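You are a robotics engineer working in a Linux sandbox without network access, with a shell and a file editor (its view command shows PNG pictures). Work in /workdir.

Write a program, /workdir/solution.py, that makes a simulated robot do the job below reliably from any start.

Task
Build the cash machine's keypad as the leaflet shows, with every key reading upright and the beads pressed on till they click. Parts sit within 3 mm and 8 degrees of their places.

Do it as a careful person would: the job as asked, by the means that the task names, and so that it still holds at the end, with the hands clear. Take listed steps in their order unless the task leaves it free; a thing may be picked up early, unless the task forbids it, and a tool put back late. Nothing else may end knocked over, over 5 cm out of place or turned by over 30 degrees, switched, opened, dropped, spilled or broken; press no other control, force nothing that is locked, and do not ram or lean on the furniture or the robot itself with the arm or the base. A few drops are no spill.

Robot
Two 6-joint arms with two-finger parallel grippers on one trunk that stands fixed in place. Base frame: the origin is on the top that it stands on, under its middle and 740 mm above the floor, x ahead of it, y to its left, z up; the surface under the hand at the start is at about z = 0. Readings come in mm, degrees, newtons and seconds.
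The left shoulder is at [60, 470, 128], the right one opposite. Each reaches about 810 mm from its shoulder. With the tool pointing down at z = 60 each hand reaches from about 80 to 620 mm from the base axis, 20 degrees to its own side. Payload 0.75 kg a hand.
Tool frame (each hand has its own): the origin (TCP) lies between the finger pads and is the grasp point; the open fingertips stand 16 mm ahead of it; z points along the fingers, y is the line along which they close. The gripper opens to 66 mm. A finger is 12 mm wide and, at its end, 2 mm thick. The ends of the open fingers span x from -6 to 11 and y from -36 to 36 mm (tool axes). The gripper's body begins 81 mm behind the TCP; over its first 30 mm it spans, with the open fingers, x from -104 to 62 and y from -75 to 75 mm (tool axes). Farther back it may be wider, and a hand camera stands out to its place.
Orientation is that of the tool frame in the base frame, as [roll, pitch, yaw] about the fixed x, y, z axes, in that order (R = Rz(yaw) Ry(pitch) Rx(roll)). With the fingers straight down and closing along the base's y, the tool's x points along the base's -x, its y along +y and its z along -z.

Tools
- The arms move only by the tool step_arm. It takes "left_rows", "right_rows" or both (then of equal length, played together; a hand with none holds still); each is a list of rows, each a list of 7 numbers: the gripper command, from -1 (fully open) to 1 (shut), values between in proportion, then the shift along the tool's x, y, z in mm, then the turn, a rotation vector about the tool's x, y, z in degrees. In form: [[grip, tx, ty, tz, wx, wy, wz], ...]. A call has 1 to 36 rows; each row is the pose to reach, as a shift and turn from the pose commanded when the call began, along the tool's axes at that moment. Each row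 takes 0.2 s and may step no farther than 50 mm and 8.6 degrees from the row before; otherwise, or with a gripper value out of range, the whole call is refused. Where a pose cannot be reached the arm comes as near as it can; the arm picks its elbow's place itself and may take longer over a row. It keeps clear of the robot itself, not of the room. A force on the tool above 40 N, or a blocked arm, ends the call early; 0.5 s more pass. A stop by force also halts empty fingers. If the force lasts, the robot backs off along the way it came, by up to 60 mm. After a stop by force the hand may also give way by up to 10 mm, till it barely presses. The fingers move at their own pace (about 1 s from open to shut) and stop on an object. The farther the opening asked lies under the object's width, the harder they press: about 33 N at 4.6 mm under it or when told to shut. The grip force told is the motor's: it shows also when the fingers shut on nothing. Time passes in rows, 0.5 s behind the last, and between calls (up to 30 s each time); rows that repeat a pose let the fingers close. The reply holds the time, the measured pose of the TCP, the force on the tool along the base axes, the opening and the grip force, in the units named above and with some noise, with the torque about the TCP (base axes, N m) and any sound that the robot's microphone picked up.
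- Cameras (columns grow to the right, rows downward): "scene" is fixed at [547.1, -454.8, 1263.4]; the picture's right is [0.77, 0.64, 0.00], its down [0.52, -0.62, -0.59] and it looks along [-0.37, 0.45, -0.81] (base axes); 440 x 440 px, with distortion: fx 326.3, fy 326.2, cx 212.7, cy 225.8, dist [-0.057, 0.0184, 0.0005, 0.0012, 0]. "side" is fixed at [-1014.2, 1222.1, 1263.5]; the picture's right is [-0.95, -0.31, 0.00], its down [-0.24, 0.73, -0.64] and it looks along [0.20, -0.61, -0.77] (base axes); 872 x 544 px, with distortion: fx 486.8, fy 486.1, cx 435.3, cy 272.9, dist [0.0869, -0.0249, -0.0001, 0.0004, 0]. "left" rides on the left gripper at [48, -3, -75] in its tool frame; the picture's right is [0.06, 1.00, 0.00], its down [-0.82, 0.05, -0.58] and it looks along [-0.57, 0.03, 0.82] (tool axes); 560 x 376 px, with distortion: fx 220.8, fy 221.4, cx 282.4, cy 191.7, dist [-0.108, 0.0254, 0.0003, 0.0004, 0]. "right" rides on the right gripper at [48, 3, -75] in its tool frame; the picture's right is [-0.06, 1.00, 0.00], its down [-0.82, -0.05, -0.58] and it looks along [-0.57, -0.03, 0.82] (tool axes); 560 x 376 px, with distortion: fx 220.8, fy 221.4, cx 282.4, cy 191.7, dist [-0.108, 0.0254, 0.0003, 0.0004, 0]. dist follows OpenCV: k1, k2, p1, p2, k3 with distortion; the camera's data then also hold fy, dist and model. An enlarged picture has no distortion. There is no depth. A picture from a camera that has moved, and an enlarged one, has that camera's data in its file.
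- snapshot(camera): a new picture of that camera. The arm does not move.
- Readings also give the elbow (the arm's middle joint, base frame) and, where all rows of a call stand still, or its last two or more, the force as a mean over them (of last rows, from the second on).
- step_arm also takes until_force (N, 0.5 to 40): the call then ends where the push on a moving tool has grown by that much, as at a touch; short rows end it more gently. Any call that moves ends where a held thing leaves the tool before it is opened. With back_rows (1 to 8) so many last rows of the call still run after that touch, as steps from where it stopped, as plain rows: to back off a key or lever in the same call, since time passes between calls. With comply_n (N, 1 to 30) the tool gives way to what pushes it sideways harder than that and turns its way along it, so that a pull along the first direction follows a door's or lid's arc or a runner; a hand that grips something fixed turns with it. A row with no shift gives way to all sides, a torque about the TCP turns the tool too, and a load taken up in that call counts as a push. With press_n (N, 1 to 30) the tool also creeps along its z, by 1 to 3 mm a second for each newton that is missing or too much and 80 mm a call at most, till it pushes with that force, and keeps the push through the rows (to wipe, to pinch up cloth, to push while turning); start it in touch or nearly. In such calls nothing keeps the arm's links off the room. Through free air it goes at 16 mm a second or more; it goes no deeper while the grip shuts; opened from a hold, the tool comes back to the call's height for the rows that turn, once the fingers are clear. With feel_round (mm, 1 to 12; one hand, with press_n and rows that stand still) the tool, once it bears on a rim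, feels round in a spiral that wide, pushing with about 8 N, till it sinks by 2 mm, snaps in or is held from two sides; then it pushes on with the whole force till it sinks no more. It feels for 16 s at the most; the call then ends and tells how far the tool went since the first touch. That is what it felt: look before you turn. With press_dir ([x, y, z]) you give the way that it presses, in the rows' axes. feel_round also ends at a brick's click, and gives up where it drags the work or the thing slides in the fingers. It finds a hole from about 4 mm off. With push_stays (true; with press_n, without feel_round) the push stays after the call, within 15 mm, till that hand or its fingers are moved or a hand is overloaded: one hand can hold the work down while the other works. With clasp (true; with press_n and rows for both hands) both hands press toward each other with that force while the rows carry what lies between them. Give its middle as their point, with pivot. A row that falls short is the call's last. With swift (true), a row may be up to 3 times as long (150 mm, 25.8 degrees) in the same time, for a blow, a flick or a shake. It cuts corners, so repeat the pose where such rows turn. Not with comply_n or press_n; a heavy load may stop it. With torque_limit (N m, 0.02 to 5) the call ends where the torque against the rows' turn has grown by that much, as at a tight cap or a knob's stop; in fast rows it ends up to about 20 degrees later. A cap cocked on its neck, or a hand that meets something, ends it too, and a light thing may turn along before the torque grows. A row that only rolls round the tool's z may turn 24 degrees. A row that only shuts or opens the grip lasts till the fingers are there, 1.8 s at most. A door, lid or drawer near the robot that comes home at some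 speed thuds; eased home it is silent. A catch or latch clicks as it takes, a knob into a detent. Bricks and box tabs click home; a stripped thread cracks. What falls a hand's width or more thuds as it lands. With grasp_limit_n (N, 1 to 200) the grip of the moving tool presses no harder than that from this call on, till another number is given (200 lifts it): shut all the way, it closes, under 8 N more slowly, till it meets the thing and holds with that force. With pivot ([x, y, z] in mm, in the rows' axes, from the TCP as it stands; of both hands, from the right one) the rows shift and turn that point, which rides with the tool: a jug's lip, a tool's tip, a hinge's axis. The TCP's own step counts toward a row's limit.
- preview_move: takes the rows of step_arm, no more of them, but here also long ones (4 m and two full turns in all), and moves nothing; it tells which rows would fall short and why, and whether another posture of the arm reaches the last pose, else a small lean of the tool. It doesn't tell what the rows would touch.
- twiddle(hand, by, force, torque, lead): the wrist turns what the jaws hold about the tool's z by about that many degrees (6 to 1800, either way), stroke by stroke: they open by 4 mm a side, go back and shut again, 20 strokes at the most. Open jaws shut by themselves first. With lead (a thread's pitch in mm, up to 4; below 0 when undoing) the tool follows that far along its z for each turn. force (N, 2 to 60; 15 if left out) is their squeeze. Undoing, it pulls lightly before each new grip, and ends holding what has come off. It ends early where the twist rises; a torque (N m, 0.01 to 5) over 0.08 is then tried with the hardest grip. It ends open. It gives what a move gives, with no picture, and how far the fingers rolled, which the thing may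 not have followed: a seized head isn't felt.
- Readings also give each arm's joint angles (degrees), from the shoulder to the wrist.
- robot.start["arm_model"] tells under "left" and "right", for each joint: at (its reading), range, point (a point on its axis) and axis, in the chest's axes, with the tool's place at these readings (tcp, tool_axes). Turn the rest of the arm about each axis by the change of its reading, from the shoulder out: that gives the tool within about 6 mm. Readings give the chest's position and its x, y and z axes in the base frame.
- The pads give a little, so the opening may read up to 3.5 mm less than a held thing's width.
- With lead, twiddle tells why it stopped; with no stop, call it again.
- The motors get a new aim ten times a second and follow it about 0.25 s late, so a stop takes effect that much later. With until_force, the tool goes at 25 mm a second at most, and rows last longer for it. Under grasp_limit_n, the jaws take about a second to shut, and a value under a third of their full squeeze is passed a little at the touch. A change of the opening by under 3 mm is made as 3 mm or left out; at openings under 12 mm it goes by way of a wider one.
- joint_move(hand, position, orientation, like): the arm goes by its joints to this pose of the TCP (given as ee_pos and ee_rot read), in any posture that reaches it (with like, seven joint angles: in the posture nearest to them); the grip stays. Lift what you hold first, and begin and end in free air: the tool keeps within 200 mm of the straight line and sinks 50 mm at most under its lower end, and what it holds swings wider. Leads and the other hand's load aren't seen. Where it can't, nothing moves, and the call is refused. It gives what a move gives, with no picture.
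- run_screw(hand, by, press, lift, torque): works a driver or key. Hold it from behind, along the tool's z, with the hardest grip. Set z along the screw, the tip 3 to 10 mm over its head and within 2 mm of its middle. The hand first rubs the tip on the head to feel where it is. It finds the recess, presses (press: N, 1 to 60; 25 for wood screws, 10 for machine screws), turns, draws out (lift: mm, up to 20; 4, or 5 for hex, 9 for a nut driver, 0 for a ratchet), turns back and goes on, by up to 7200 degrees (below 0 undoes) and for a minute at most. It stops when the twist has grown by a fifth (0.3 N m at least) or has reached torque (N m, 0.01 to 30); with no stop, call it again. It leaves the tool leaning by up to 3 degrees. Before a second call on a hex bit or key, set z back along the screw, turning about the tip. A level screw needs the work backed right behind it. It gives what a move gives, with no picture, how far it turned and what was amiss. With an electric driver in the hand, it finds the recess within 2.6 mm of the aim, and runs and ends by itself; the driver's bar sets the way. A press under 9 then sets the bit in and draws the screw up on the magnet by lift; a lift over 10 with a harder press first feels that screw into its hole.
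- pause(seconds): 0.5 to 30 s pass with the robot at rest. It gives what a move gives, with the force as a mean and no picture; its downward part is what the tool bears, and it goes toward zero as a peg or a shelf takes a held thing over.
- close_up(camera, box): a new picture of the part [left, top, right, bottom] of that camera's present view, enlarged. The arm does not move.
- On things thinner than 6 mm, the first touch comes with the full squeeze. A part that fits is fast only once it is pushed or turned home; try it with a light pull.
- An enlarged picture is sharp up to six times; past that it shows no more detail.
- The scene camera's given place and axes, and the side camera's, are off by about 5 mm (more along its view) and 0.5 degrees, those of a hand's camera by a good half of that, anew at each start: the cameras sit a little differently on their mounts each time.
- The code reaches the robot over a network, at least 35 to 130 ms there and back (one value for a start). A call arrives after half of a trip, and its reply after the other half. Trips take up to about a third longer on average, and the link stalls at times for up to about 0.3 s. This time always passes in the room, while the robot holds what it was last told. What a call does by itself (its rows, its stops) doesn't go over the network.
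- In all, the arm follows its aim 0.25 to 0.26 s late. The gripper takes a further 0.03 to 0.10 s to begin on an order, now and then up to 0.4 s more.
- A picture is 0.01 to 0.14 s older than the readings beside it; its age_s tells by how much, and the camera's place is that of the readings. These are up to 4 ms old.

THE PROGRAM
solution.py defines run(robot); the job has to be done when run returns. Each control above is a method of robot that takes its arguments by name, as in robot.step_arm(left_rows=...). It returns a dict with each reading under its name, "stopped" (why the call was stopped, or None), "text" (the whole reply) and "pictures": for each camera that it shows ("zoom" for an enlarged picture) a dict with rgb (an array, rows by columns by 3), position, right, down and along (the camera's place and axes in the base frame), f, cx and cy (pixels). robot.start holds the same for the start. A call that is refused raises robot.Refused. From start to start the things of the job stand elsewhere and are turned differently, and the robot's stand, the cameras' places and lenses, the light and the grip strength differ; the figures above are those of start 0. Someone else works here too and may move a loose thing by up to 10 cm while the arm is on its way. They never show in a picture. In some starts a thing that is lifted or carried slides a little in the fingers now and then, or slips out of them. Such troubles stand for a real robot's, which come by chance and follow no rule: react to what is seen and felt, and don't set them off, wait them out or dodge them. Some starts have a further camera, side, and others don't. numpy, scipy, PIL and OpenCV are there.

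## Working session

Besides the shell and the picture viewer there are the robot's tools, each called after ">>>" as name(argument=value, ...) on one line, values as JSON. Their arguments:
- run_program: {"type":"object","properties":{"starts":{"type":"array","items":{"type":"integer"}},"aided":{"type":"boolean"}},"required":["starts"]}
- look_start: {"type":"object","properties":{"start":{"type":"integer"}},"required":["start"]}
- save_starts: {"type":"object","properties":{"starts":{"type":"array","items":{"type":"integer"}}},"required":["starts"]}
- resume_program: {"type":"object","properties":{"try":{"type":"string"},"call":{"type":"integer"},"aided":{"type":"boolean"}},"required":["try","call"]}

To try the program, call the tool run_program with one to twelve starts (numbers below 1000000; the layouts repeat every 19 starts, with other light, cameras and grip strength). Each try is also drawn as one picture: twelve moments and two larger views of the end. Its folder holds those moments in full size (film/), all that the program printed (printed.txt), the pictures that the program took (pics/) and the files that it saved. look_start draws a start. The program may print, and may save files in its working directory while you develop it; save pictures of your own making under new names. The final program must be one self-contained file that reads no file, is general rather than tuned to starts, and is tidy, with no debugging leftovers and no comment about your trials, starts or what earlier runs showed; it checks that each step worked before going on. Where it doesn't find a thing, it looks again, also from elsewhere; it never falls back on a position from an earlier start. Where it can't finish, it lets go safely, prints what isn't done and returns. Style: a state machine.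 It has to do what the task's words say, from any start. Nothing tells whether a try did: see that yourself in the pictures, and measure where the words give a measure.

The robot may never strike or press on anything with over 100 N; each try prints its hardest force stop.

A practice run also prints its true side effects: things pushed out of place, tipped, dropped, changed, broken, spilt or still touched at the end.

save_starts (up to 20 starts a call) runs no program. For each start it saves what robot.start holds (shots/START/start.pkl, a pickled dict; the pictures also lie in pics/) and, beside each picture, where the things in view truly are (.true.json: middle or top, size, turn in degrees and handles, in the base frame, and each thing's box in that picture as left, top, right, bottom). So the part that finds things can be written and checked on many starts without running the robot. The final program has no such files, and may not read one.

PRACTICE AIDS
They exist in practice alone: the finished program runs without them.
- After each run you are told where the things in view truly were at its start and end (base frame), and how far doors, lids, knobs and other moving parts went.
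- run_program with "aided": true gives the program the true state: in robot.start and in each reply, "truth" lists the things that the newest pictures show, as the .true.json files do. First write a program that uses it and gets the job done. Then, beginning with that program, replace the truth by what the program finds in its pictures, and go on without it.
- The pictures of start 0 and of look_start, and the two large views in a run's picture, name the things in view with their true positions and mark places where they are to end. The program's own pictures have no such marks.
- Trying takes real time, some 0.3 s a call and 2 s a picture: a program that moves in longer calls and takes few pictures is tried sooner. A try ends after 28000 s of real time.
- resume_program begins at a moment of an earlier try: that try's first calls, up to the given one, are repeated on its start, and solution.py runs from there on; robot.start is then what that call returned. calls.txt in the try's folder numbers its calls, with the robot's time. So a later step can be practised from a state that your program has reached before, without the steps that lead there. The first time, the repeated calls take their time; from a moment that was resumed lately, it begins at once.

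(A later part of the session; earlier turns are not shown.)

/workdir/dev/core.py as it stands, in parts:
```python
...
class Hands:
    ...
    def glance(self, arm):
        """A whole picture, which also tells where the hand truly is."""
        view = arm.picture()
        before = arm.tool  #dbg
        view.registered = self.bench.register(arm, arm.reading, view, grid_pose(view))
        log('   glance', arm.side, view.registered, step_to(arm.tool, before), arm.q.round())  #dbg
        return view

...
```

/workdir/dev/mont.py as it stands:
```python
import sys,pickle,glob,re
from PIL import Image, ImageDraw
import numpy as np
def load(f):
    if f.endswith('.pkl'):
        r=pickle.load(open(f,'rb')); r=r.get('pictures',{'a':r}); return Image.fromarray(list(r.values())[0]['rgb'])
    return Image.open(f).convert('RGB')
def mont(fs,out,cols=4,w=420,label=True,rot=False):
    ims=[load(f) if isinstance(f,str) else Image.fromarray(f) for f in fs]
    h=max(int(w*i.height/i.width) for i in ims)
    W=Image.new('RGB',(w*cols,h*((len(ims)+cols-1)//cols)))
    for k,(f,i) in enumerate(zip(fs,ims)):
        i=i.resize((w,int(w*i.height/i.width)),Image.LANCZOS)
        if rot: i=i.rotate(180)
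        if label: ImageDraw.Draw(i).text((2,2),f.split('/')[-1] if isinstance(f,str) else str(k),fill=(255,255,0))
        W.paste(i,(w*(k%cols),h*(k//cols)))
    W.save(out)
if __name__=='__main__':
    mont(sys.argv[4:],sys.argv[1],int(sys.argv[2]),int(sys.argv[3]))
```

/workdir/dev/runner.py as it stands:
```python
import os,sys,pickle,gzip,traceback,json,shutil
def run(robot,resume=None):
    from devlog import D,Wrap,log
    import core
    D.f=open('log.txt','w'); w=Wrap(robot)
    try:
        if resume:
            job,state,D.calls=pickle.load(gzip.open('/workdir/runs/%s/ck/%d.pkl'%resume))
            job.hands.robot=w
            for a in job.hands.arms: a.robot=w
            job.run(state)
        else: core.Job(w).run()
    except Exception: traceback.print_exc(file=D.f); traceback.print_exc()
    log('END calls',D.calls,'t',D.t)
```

View /workdir/runs/016_start0/film.png

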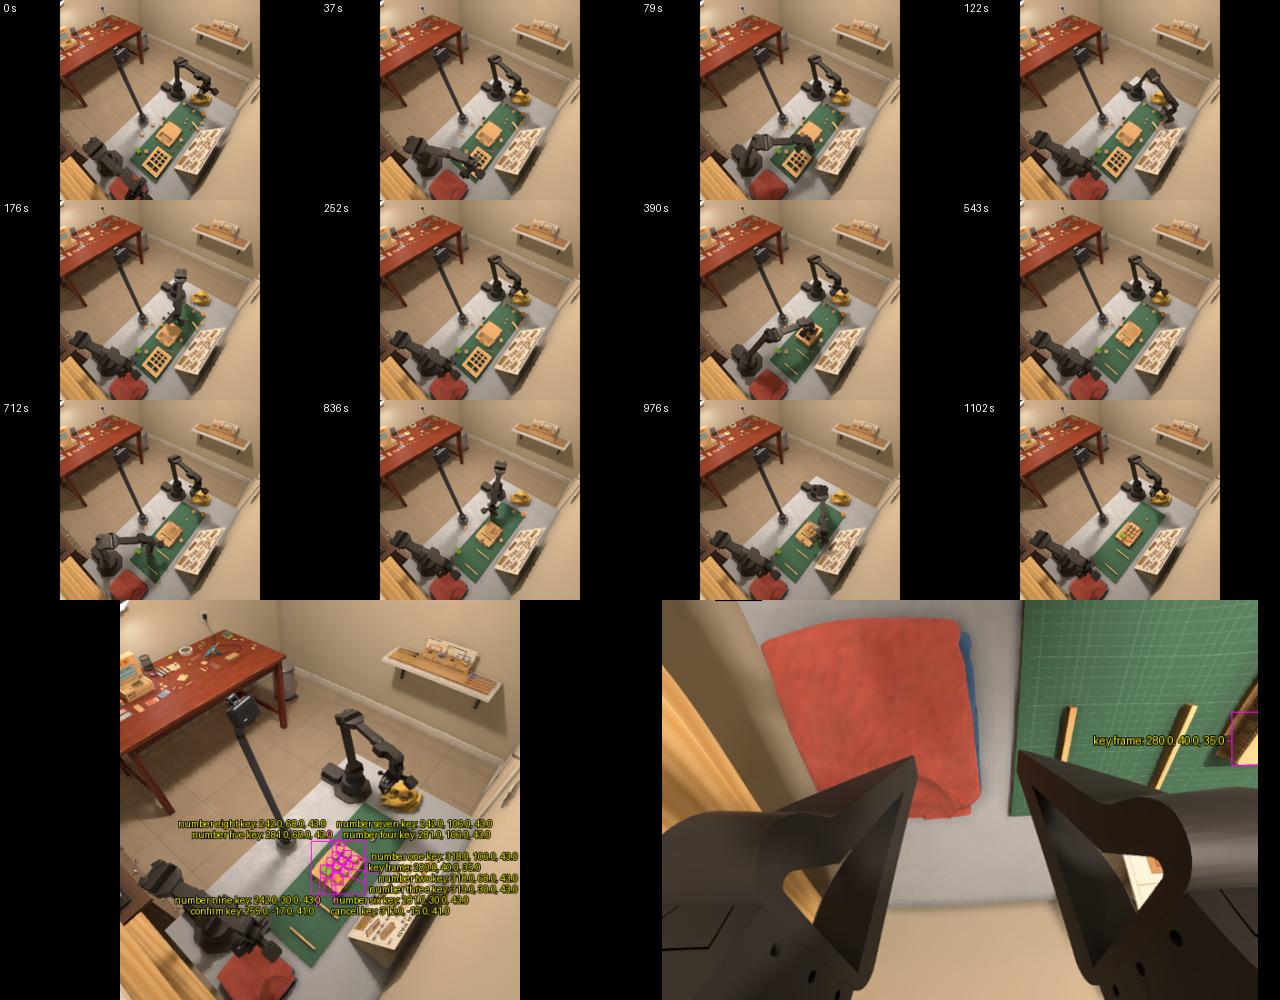

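```bash
cd /workdir; grep  "^CHECK\|  down\|pressed\|SOUND\|STOP\| move\|press \|TROUBLE\|NO MOVE\|found\|identify\|shapes\|face\|SURVEY" runs/016_start0/log.txt | cut -c1-110 | awk '/identify/{printf "\n%s",$0;next} /move/{printf "\n%s",$0;next} {printf " |%s",$0}' | sed 's/  */ /g; s/np.float64//g' | cut -c1-420; echo; grep -c "glance.*False" runs/016_start*/log.txt;  grep -c "glance.*True" runs/016_start*/log.txt
```

```text
 |== SURVEY None call 4 t 4 cpu 0
 identify [98.0 -116.0 10.0]
 identify [236.0 -210.0 18.0] | found key 5 [233.4 -207.8 18.5] yaw 132.17 tilt 0.00
 identify [182.0 -250.0 18.0] | shapes [('confirm', (0.71)), ('cancel', (0.61))] | face confirm 0.93 0.93 | found confirm confirm [173.4 -249.0 18.5] yaw 177.00 tilt 1.21
 identify [108.0 20.0 10.0] | found key 2 [107.3 20.8 10.5] yaw -75.15 tilt 0.00
 identify [408.0 -70.0 18.0] | shapes [('bead', (0.76))] | found bead None [407.5 -69.8 15.5] yaw 28.86 tilt 0.00
 identify [416.0 2.0 18.0] | shapes [('bead', (0.76))] | found bead None [414.6 2.4 15.5] yaw -96.98 tilt 0.00
 identify [406.0 58.0 18.0] | found key 9 [403.4 58.5 18.5] yaw -110.98 tilt 0.00
 identify [410.0 208.0 18.0] | shapes [('bead', (0.71))] | found bead None [410.4 207.1 15.5] yaw 98.14 tilt 0.00
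 identify [456.0 248.0 10.0] | shapes [('stick', (0.7))] | found stick stick [460.1 246.5 11.9] yaw -13.23 tilt 18.35
 identify [464.0 326.0 10.0] | found key 4 [462.5 324.4 15.1] yaw -141.70 tilt 18.40
 identify [426.0 422.0 18.0] | found cancel cancel [422.4 420.1 18.5] yaw 134.68 tilt 0.00
 identify [336.0 390.0 18.0] | found key 8 [335.4 389.3 18.5] yaw -44.61 tilt 0.00
 identify [328.0 280.0 18.0] | shapes [] | shapes []
 identify [328.0 254.0 18.0] | shapes [] | shapes []
 identify [212.0 406.0 18.0] | found key 1 [209.4 403.3 18.5] yaw 123.25 tilt 0.00
 identify [148.0 142.0 10.0] | shapes [('key', (0.62))] | face 5 0.24 0.77 | found key None [146.1 143.5 13.0] yaw 78.64 tilt 90.00
 identify [180.0 66.0 18.0] | found key 3 [176.3 69.2 18.5] yaw 91.45 tilt 0.00 |NO MOVE switch 0 |== SURVEY switch call 137 t 198 cpu 34
 identify [78.0 -44.0 10.0] | found key 7 [79.0 -45.7 10.5] yaw -72.20 tilt 0.00
 identify [342.0 224.0 18.0] | shapes [('switch', (0.55))] | found switch switch [340.3 222.1 14.0] yaw 78.97 tilt 0.00
 move switch left final cost 5.31 lean 0.00 0.00 gaps 7 5 | down [0.1 -0.1 -0.0 -0.1 0.8 -1.3] [5.7 -11.2 6.5] | down seen [-0.3 -0.9 -0.1 0.1 0.8 -1.5] |CHECK switch [6.9 -0.3 0.3 0.5 0.5 -3.9]
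 move stick left [429.7 271.8 15.5] cost 43.60 lean 30.00 12.25 gaps 7 7
 move stick left final cost 2.00 lean 0.00 0.00 gaps 7 5 | down [-0.1 -0.3 0.1 0.1 0.8 0.4] [1.8 -2.9 0.1] | down seen [-1.4 -0.4 0.1 0.9 0.6 0.5] |CHECK stick [-0.1 -0.1 -0.2 -0.5 -0.6 0.1]
 move frame right final cost 1.97 lean 0.00 0.21 gaps 7 7 | down [0.1 0.1 -0.1 -0.5 -0.8 -0.8] [6.6 15.3 0.9] | down seen [0.1 0.0 -0.0 -0.5 -0.8 -0.8] |CHECK frame [0.1 0.0 0.1 0.4 1.0 0.3]
 move bead 1 left final cost 2.00 lean 0.00 0.00 gaps 7 5 | down [0.1 0.3 -0.3 -0.2 1.0 -1.0] [2.5 -1.2 5.1] | down seen [1.4 -0.2 -0.4 -0.2 0.7 -1.6] | SOUND ['heard: snap'] | press [2.8 0.6 -0.3 -0.5 3.5 3.8] time: 443.3 | pressed seen [-2.0 0.3 -0.2 -0.5 1.3 0.5] |CHECK bead 1 [0.7 -1.0 0.8 0.6 -1.5 0.3]
 move bead 2 left final cost 8.80 lean -10.00 10.00 gaps 7 5 | down [0.1 0.1 -0.1 -0.4 1.6 -1.7] [0.2 -0.1 11.1] | down seen [-1.3 -0.2 0.0 -0.5 1.6 -1.7] | SOUND ['heard: snap'] | press [-0.3 0.4 -0.1 -2.1 4.3 2.8] time: 486.6 | pressed seen [-2.2 -1.2 -0.1 -0.3 1.4 -0.3] |CHECK bead 2 [1.6 0.0 -0.2 0.4 -1.7 -0.3]
 move bead 3 right final cost 2.00 lean 0.00 0.00 gaps 7 5 | down [-0.4 0.3 -0.1 0.0 -0.7 -1.1] [4.8 8.9 5.5] | down seen [1.0 1.2 -0.0 -0.0 0.8 -0.4] | SOUND ['heard: snap'] | press [-0.6 1.8 -0.2 -0.1 -3.0 7.4] time: 527.1 | pressed seen [0.2 1.7 -0.2 0.1 -0.9 0.1] |CHECK bead 3 [-1.0 -1.4 2.0 0.5 0.1 -0.4]
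 move 1 left final cost 4.73 lean 0.00 0.00 gaps 7 7 | down [0.2 -0.1 -0.1 0.2 -0.4 -5.3] [-2.9 5.4 7.5] | down seen [0.5 -0.1 -0.2 0.2 -0.3 -5.3] | down [-0.1 -0.1 -0.1 0.2 0.4 0.4] [-1.3 0.5 2.6] | down seen [-0.3 -0.6 -0.0 0.4 0.4 0.5] |CHECK 1 [0.1 0.3 -0.2 -0.2 0.0 0.3]
 move 2 left final cost 42.75 lean 30.00 30.00 gaps 7 7 | down [-0.0 -0.3 0.1 1.3 0.3 -0.5] [-0.6 0.0 -2.1] | down seen [0.0 -0.2 0.1 1.2 0.3 -0.6] |CHECK 2 [-0.1 0.5 0.1 -0.4 -0.4 0.2]
 move 3 left final cost 10.77 lean 10.00 10.00 gaps 7 7 | down [0.1 0.1 -0.0 -0.9 0.1 -2.5] [4.3 -6.4 3.0] | down seen [3.2 1.0 -0.2 -1.1 0.7 -1.9] |CHECK 3 [1.9 -1.8 -0.0 0.8 0.1 0.8]
 move 4 left final cost 13.82 lean 0.00 18.40 gaps 7 4 | down [0.1 0.1 0.1 -0.5 0.4 -1.7] [-1.0 1.2 -1.4] | down seen [-0.5 0.0 0.0 -0.5 0.2 -1.9] |CHECK 4 [0.5 0.3 -0.1 0.1 0.6 0.4]
 move 5 right final cost 17.75 lean 10.00 10.00 gaps 7 3 | down [0.2 -0.1 -0.1 -0.3 -0.8 -0.1] [-1.1 -0.6 -0.5] | down seen [-1.2 0.9 -0.2 -0.4 -1.1 -0.4] |CHECK 5 [2.3 -0.8 0.3 0.4 1.1 0.8]
 move 6 left [189.7 211.8 21.0] cost 64.58 lean 90.00 15.00 gaps 7 7
 identify [189.2 211.4 21.8] | found key 6 [189.1 211.9 21.0] yaw 90.48 tilt 90.00
 move 6 left [189.7 211.8 22.0] cost 54.05 lean -60.00 30.00 gaps 7 7
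 move 6 left final cost 5.00 lean 0.00 0.00 gaps 7 4 | down [-0.0 0.1 -0.0 -0.7 0.9 -0.5] [2.7 -5.5 1.6] | down seen [-0.5 0.1 -0.2 -0.6 0.8 -0.6] |CHECK 6 [-0.4 1.1 -0.1 0.1 -0.7 0.7]
 move 7 left [189.7 211.8 18.5] cost 69.71 lean -40.00 40.00 gaps 7 7
 move 7 left final cost 0.00 lean 0.00 0.00 gaps 7 7 | down [-0.1 -0.0 -0.1 0.4 -0.2 -0.6] [1.5 -2.2 -0.1] | down seen [-0.5 -0.7 -0.3 0.6 -0.3 -0.8] |CHECK 7 [0.2 0.9 0.1 -0.0 0.2 0.5]
 move 8 left final cost 5.00 lean 0.00 0.00 gaps 7 4 | down [0.1 -0.0 -0.2 -0.3 0.4 -0.4] [1.0 -2.5 0.6] | down seen [-0.6 -0.2 -0.5 -0.3 0.3 -0.5] |CHECK 8 [-0.8 1.5 0.3 -0.5 -0.5 0.7]
 move 9 left final cost 6.93 lean 0.00 0.00 gaps 7 4 | down [0.1 -0.0 0.1 -0.6 1.1 -1.3] [3.0 -7.3 1.3] | down seen [-0.4 -0.3 -0.0 -0.5 1.0 -1.3] |CHECK 9 [0.3 0.2 -0.1 0.4 -0.6 0.3]
 move confirm right final cost 1.64 lean 0.00 1.21 gaps 7 7 | down [0.3 -0.1 -0.0 0.9 1.6 1.0] [-3.7 -7.8 -3.2] | down seen [0.0 -0.1 -0.1 1.0 1.6 0.9] |CHECK confirm [-0.3 -0.3 0.0 -0.8 -0.6 -1.1]
 move cancel left final cost 2.00 lean 0.00 0.00 gaps 7 5 | down [-0.2 -0.2 0.1 0.1 0.5 1.3] [10.5 -18.5 2.8] | down seen [0.0 -0.9 0.2 0.4 0.5 0.9] |CHECK cancel [-0.5 -0.1 0.0 -0.2 -0.3 -0.7]

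runs/016_start0/log.txt:9
runs/016_start16/log.txt:6
runs/016_start6/log.txt:4
runs/016_start0/log.txt:106
runs/016_start16/log.txt:28
runs/016_start6/log.txt:23
```

```bash
cd /workdir; grep "found\|identify\|shapes\|face\|SURVEY\|move" runs/016_start16/log.txt | cut -c1-110 | awk '/identify/{printf "\n%s",$0;next} /move/{printf "\n%s",$0;next} {printf " |%s",$0}' | sed 's/  */ /g; s/np.float64//g' | cut -c1-200; ls runs/016_start16/pics | tail -4; ls runs/016_start6/pics | tail -4;  python3 dev/mont.py v/a.png 3 560 runs/016_start16/dbg/008.jpg runs/016_start16/pics/242_right.png runs/016_start6/dbg/010.jpg runs/016_start6/pics/138_left.png runs/016_start0/dbg/0{14,15,16,17,18}.jpg; grep -n "pic 1[4-8] " -B1 runs/016_start0/log.txt | grep -v "^--" | cut -c1-80
```

```text
 |== SURVEY None call 4 t 4 cpu 0
 identify [102.0 -210.0 10.0] | found key 2 [100.7 -210.4 10.5] yaw 165.40 tilt 0.00
 identify [126.0 -310.0 10.0] | found key 7 [124.8 -309.7 10.5] yaw 177.82 tilt 0.00
 identify [236.0 -356.0 18.0] | found confirm confirm [233.5 -374.0 18.5] yaw 67.50 tilt 0.00
 identify [302.0 -238.0 18.0] | shapes [('bead', (0.67))] | found bead None [301.5 -237.8 15.5] yaw -6.23 tilt 0.00
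 identify [388.0 -178.0 18.0]
 identify [432.0 -116.0 18.0] | shapes [('bead', (0.78))] | found bead None [431.7 -117.2 15.5] yaw 109.64 tilt 0.00
 identify [180.0 -400.0 18.0] | found key 5 [177.4 -395.5 18.5] yaw -151.48 tilt 0.00
 identify [362.0 82.0 18.0]
 identify [330.0 114.0 18.0] | found key 9 [295.6 110.1 18.5] yaw -104.33 tilt 0.00 | shapes [] | found key 9 [295.6 110.0 18.5] yaw -104.90 tilt 0.00 | shapes []
 identify [386.0 128.0 18.0] | found key 4 [384.6 127.0 18.5] yaw 136.53 tilt 0.00
 identify [444.0 144.0 18.0] | found key 3 [439.5 141.9 18.5] yaw 0.83 tilt 0.00
 identify [440.0 100.0 18.0] | shapes [('stick', (0.73))] | found stick stick [444.5 88.9 15.5] yaw 102.28 tilt 0.01
 identify [442.0 230.0 18.0] | found cancel cancel [460.3 243.8 16.7] yaw 29.88 tilt 14.96
 identify [372.0 272.0 18.0] | found key 6 [369.8 273.0 18.5] yaw 67.11 tilt 0.00
 identify [358.0 216.0 18.0] | found key 8 [356.8 215.0 18.5] yaw -63.33 tilt 0.00
 identify [314.0 296.0 10.0] | found key 1 [313.2 297.0 10.5] yaw -176.43 tilt 0.00 |== SURVEY switch call 116 t 171 cpu 30
 identify [392.0 -242.0 18.0] | shapes [('bead', (0.73))] | found bead None [390.1 -240.5 15.5] yaw 53.43 tilt 0.00
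 identify [364.0 80.0 18.0]
 identify [330.0 114.0 18.0] | found key 9 [295.7 110.1 18.5] yaw -104.45 tilt 0.00 | shapes [] | found key 9 [295.6 110.0 18.5] yaw -104.86 tilt 0.00 | shapes [] |== SURVEY switch call 180 t 274 cpu 
 identify [364.0 80.0 18.0] | shapes [('switch', (0.53))] | found switch switch [362.6 80.1 14.0] yaw 45.78 tilt 0.00
 move switch right final cost 24.62 lean -20.00 20.00 gaps 7 4
280_right.json
280_right.png
281_zoom.json
281_zoom.png
163_left.json
163_left.png
164_zoom.json
164_zoom.png
117-   refit switch 0.94 1.00 True [0.1 -0.1 -0.0 -0.0 0.0 -0.0]
118:      pic 14 call 203
120-   plate 0.95 0.27 [-0.0 -0.1 -0.0 -0.1 0.1 0.1]
121:      pic 15 call 203
124-   refit switch 0.96 1.00 True [0.4 0.8 0.1 -0.2 0.1 0.2]
125:      pic 16 call 205
131-   plate 0.97 0.37 [0.0 -0.0 0.0 -0.0 -0.2 0.1]
132:      pic 17 call 209
133-   refit switch 0.82 1.00 True [6.9 -0.3 0.3 0.5 0.5 -3.9]
134:      pic 18 call 209Traceback (most recent call last):
  File "/workdir/dev/mont.py", line 19, in <module>
    mont(sys.argv[4:],sys.argv[1],int(sys.argv[2]),int(sys.argv[3]))
    ~~~~^^^^^^^^^^^^^^^^^^^^^^^^^^^^^^^^^^^^^^^^^^^^^^^^^^^^^^^^^^^^
  File "/workdir/dev/mont.py", line 9, in mont
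    ims=[load(f) if isinstance(f,str) else Image.fromarray(f) for f in fs]
         ~~~~^^^
  File "/workdir/dev/mont.py", line 7, in load
    return Image.open(f).convert('RGB')
           ~~~~~~~~~~^^^
    fp = builtins.open(filename, "rb")
FileNotFoundError: [Errno 2] No such file or directory: 'runs/016_start6/pics/138_left.png'
```

View /workdir/v/a.png

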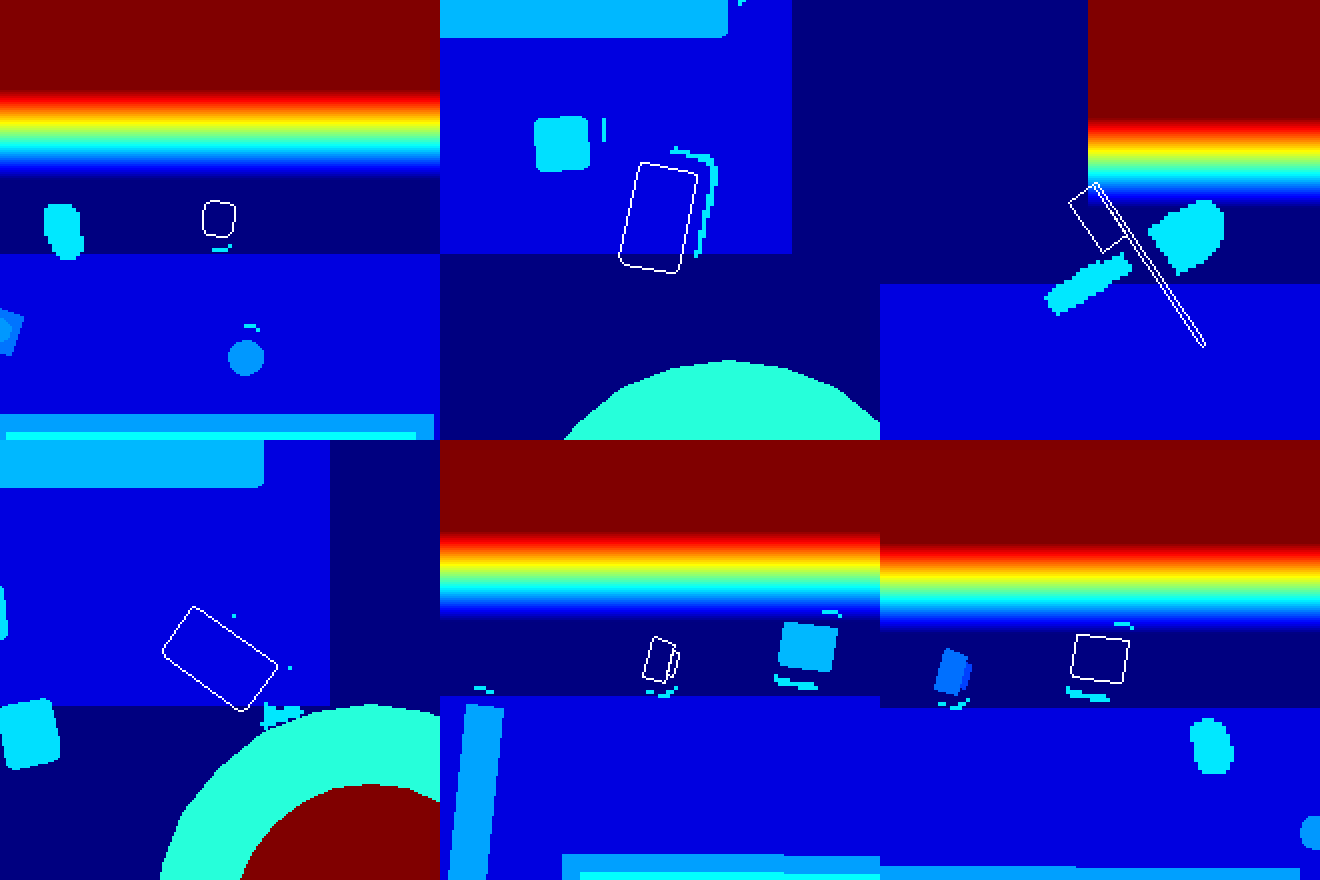

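```bash
cd /workdir; ls; wc -l src/*.py; cat dev/build.sh; cat solution.py
```

```text
dev
pics
runs
shots
solution.py
src
start0
v
    84 src/a_geom.py
    61 src/b_kin.py
   215 src/c_view.py
   265 src/d_arm.py
   138 src/e_edges.py
    88 src/f_parts.py
   292 src/g_find.py
   273 src/h_bench.py
    69 src/i_plan.py
    74 src/j_hands.py
   216 src/k_grasp.py
   112 src/l_scout.py
   216 src/m_job.py
  2103 total
#!/bin/sh
cd /workdir && python3 - <<'P'
import glob,re
t='\n'.join(open(f).read() for f in sorted(glob.glob('src/*.py')))
t=re.sub(r'\n{4,}','\n\n\n',t).rstrip()+'\n'
open('dev/core.py','w').write(t)
P
import sys
sys.path.insert(0,'/workdir/dev')
from runner import run
```

```bash
cd /workdir; cat src/m_job.py
```

```text
# ---------------------------------------------------------------- the job

ENTRY = {"switch": RECESS_DEPTH, "stick": RECESS_DEPTH, "frame": PEG_HEIGHT, "bead": PEG_HEIGHT - FRAME_THICKNESS}
LEVELS = (0, MAT_TOP)


class State(enum.Enum):
    SURVEY, CHOOSE, PICK, STAGE, SEAT, CHECK, RECOVER, END = range(8)


class Job:
    """The state machine. Each state's method does one step, checks it, and names the next state."""

    def __init__(self, robot):
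        self.bench = Bench()
        self.hands = Hands(robot, self.bench)
        self.scout = Scout(self.hands, self.bench)
        self.attempts = collections.Counter()
        self.step = self.part = self.move = self.in_hand = None

    def run(self, state=State.SURVEY):
        while state is not State.END:
            checkpoint(self, state)  #dbg
            try:
                state = getattr(self, state.name.lower())()
            except Trouble as trouble:
                log('TROUBLE', trouble)  #dbg
                state = State.RECOVER
        if self.hands.busy:
            self.hands.park(self.hands.busy)

    @property
    def arm(self):
        return self.move.pick.arm

    def allowed(self, what, limit):
        self.attempts[what] += 1
        return self.attempts[what] <= limit

    def survey(self):
        if not self.allowed(("survey", self.step), 3):
            return State.END
        if not self.scout.survey():
            return State.SURVEY
        self.scout.inspect_leads()
        return State.CHOOSE

    def choose(self):
        seated = {part.name for part in self.bench.parts if part.seated}
        self.step = next((name for name in ORDER if name not in seated), None)
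        if self.step is None or not self.allowed(self.step, 12):
            return State.END
        kind, seat = kind_of(self.step), self.bench.base @ seat_of(self.step)
        loose = [part for part in self.bench.parts if part.kind == kind and not part.seated]
        parts = [part for part in loose if part.name == self.step or kind == "bead"]
        if not parts:
            parts, seat = [part for part in loose if part.name is None], None
        moves = [(move, part) for part in parts if (move := Planner(self.hands.arms, self.bench, part).move(seat))]
        if not moves:
            log('NO MOVE', self.step, len(parts))  #dbg
            return State.SURVEY
        self.move, self.part = min(moves, key=lambda option: option[0].cost)
        log(' move', self.step, self.arm.side, 'final' if self.move.final else self.move.put.frame[:3, 3], 'cost', self.move.cost, 'lean', self.move.pick.grasp.lean, angle(self.move.pick.tool[:3, 2], -Z), 'gaps', self.move.pick.gap, self.move.put.gap)  #dbg
        return State.PICK

    def pick(self):
        arm, part, stance = self.arm, self.part, self.move.pick
        arm.set_opening(stance.opening)
        self.hands.travel(arm, stance.tool @ pose(-Z * STANDOFF))
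        views = [self.hands.glance(arm), arm.picture(part.place, HALF[part.kind][0] + 22)]
        fit = refit(views if part.kind in ("frame", "stick") else views[1:], part.kind, stance.frame, (3, 3, 5, 4, 4, 1.5))
        if fit is None:
            self.bench.parts.remove(part)
            if part.kind != "frame":
                self.scout.identify(part.place, LEVELS)
            return State.CHOOSE
        frame = fit.pose if part.kind == "bead" else at_rest(views[1:], part.kind, fit.pose, LEVELS)
        change = step_to(frame, stance.frame)
        part.pose = stance.frame = frame
        if norm(change[3:]) > 5 or norm(change[:3]) > 8:
            return State.CHOOSE
        arm.settle(stance.tool @ pose(-Z * 16), 1.5, 3, 2, 10)
        ok = arm.settle(stance.tool, 1.0, 1.0, 3)
        log('   at grasp', ok, step_to(arm.tool, stance.tool))  #dbg
        self.in_hand = inverse(arm.tool) @ frame
        arm.set_opening(0)
        log('   shut', arm.opening, stance.grasp.width)  #dbg
        if not -4 < arm.opening - stance.grasp.width < 2:
            raise Trouble("the fingers did not close on the %s" % part.kind)
        self.centre_in_hand()
        arm.slide(shifted(arm.tool, 22 * Z), 8)
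        self.look_in_hand(arm.picture(self.held[:3, 3], HALF[part.kind][0] + 15))
        return State.SEAT if self.move.final else State.STAGE

    @property
    def held(self):
        return self.arm.tool @ self.in_hand

    def centre_in_hand(self):
        """Sets the part's pose in the hand as the fingers have squared and centred it."""
        grasp = self.move.pick.grasp.tool
        slip = step_to(self.in_hand @ grasp @ pose(Z * TIP), pose(Z * TIP)) * (0, 1, 0, 1, 0, 1)
        self.in_hand = nudged(pose(Z * TIP), slip) @ pose(-Z * TIP) @ inverse(grasp)

    def look_in_hand(self, *views):
        """Measures how the part sits in the fingers."""
        axes = np.kron(np.eye(2), self.arm.tool[:3, :3])
        spreads = np.array([1.0, 4, 1.0, 2.5, 0.8, 2.0])
        masks = [view.hidden for view in views]
        if self.part.kind != "frame":
            for view in views:
                view.hidden = np.zeros(view.shape, bool)
        fit = refit(views, self.part.kind, self.held, axes @ np.diag(spreads ** 2) @ axes.T)
        if fit is None:
            raise Trouble("the %s is not in the hand as it should be" % self.part.kind)
        self.in_hand = inverse(self.arm.tool) @ fit.pose
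        log('   in hand', step_to(self.in_hand @ self.move.pick.grasp.tool, np.eye(4)))  #dbg
        for view, mask in zip(views, masks):
            view.hidden = mask

    def carry(self, frame):
        load = apply(self.in_hand, load_points(self.part.kind))
        self.hands.travel(self.arm, frame @ inverse(self.in_hand), load, self.bench.terrain(without=self.part))

    def let_go(self):
        arm = self.arm
        self.part.pose, self.in_hand = self.held, None
        arm.set_opening(self.move.put.opening)
        log('   opened', arm.opening)  #dbg
        arm.slide(arm.tool @ pose(-Z * STANDOFF), 8)

    def stage(self):
        arm, part, frame = self.arm, self.part, self.move.put.frame
        self.carry(shifted(frame, 20 * Z))
        self.hands.glance(arm)
        self.look_in_hand(arm.picture(self.held[:3, 3], HALF[part.kind][0] + 15))
        arm.settle(shifted(frame, 0.5 * Z) @ inverse(self.in_hand), 4.0, 1.0, 3)
        self.let_go()
        if frame[2, 2] > 0.8:
            part.pose = flat(*part.place[:2], MAT_TOP + HALF[part.kind][2], yaw_of(part.pose))
        if part.kind == "key" and part.name is None:
            self.bench.parts.remove(part)
            self.scout.identify(part.place, LEVELS)
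        return State.CHOOSE

    def find_seat(self, views):
        """The seat's pose as the views show it, from the edges of the frame or the base."""
        frame = self.bench.part("frame")
        framed = frame is not None and frame.seated
        plate = frame.pose if framed else self.bench.base
        screens = [solid for part in self.bench.parts if part.seated and part is not frame and part.place[2] > BASE_TOP
                   for solid in part.solids()] + self.part.solids(self.held if self.in_hand is not None else None)
        masks = [view.hidden for view in views]
        for view in views:
            view.hidden = view.hidden | morph(view.cover(*screens), cv2.MORPH_DILATE, 0.5 * view.scale(plate[:3, 3]))
        fit = fit_edges(views, plate, frame_edges if framed else base_edges, (0.1, 0.1, 0.4, 1.5, 1.5, 0.5), (2.5, 1.5, 0.8, 0.5))
        log('   plate', fit.support, fit.seen, step_to(fit.pose, plate))  #dbg
        show(views[-1], 'frame' if framed else 'base', fit.pose)  #dbg
        for view, mask in zip(views, masks):
            view.hidden = mask
        seen = fit.pose if fit.support > 0.5 and fit.seen > 0.1 else plate
        if kind_of(self.step) == "bead":
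            return self.bench.base @ seat_of(self.step)
        return seen @ (inverse(seat_of("frame")) if framed else np.eye(4)) @ seat_of(self.step)

    def seat(self):
        arm, part = self.arm, self.part
        entry = ENTRY.get(part.kind, FRAME_THICKNESS)
        hover = Z * (entry + 5)
        self.carry(shifted(self.bench.base @ seat_of(self.step), hover + 4 * Z))
        for attempt in range(4):
            for look in range(4):
                views = [self.hands.glance(arm), arm.picture(self.held[:3, 3], HALF[part.kind][0] + 22)]
                self.look_in_hand(*(views if part.kind in ("frame", "stick") else views[1:]))
                seat = self.find_seat(views)
                miss = step_to(shifted(seat, hover), self.held)
                log('   miss', miss)  #dbg
                if look and norm(miss[3:5]) < 0.8:
                    break
                ok = arm.settle(shifted(seat, hover) @ inverse(self.in_hand), 0.4, 2.5)
                log('   settled', ok, step_to(shifted(seat, hover), self.held))  #dbg
            push = 3.0 if part.kind in ("switch", "stick", "bead") else -0.5
            arm.slide(shifted(seat, -push * Z) @ inverse(self.in_hand), 4)
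            miss = step_to(seat, self.held)
            log('   down', miss, arm.force, arm.text if 'click' in arm.text else '')  #dbg
            self.look_in_hand(arm.picture(self.held[:3, 3], HALF[part.kind][0] + 22))  #dbg
            log('   down seen', step_to(seat, self.held))  #dbg
            if part.kind == "bead":
                arm.send([arm.aim] * 25, press_n=25)
                log('   press', step_to(seat, self.held), arm.text)  #dbg
                self.look_in_hand(arm.picture(self.held[:3, 3], HALF[part.kind][0] + 22))  #dbg
                log('   pressed seen', step_to(seat, self.held))  #dbg
                break
            if -miss[5] < entry / 2:
                break
            arm.slide(shifted(seat, hover) @ inverse(self.in_hand), 4)
        self.let_go()
        return State.CHECK

    def check(self):
        arm, part = self.arm, self.part
        views = [self.hands.glance(arm), arm.picture(part.place, HALF[part.kind][0] + 22)]
        seat = self.find_seat(views)
        fit = refit(views if part.kind in ("frame", "stick") else views[1:], part.kind, seat, (3, 3, 3, 2, 2, 2))
        log('CHECK', self.step, None if fit is None else step_to(fit.pose, seat))  #dbg
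        part.pose = flat(*fit.pose[:2, 3], seat[2, 3], yaw_of(fit.pose)) if fit and part.kind == "frame" else seat
        part.name, part.seated = self.step, True
        return State.CHOOSE

    def recover(self):
        return State.END


def run(robot):
    Job(robot).run()
```

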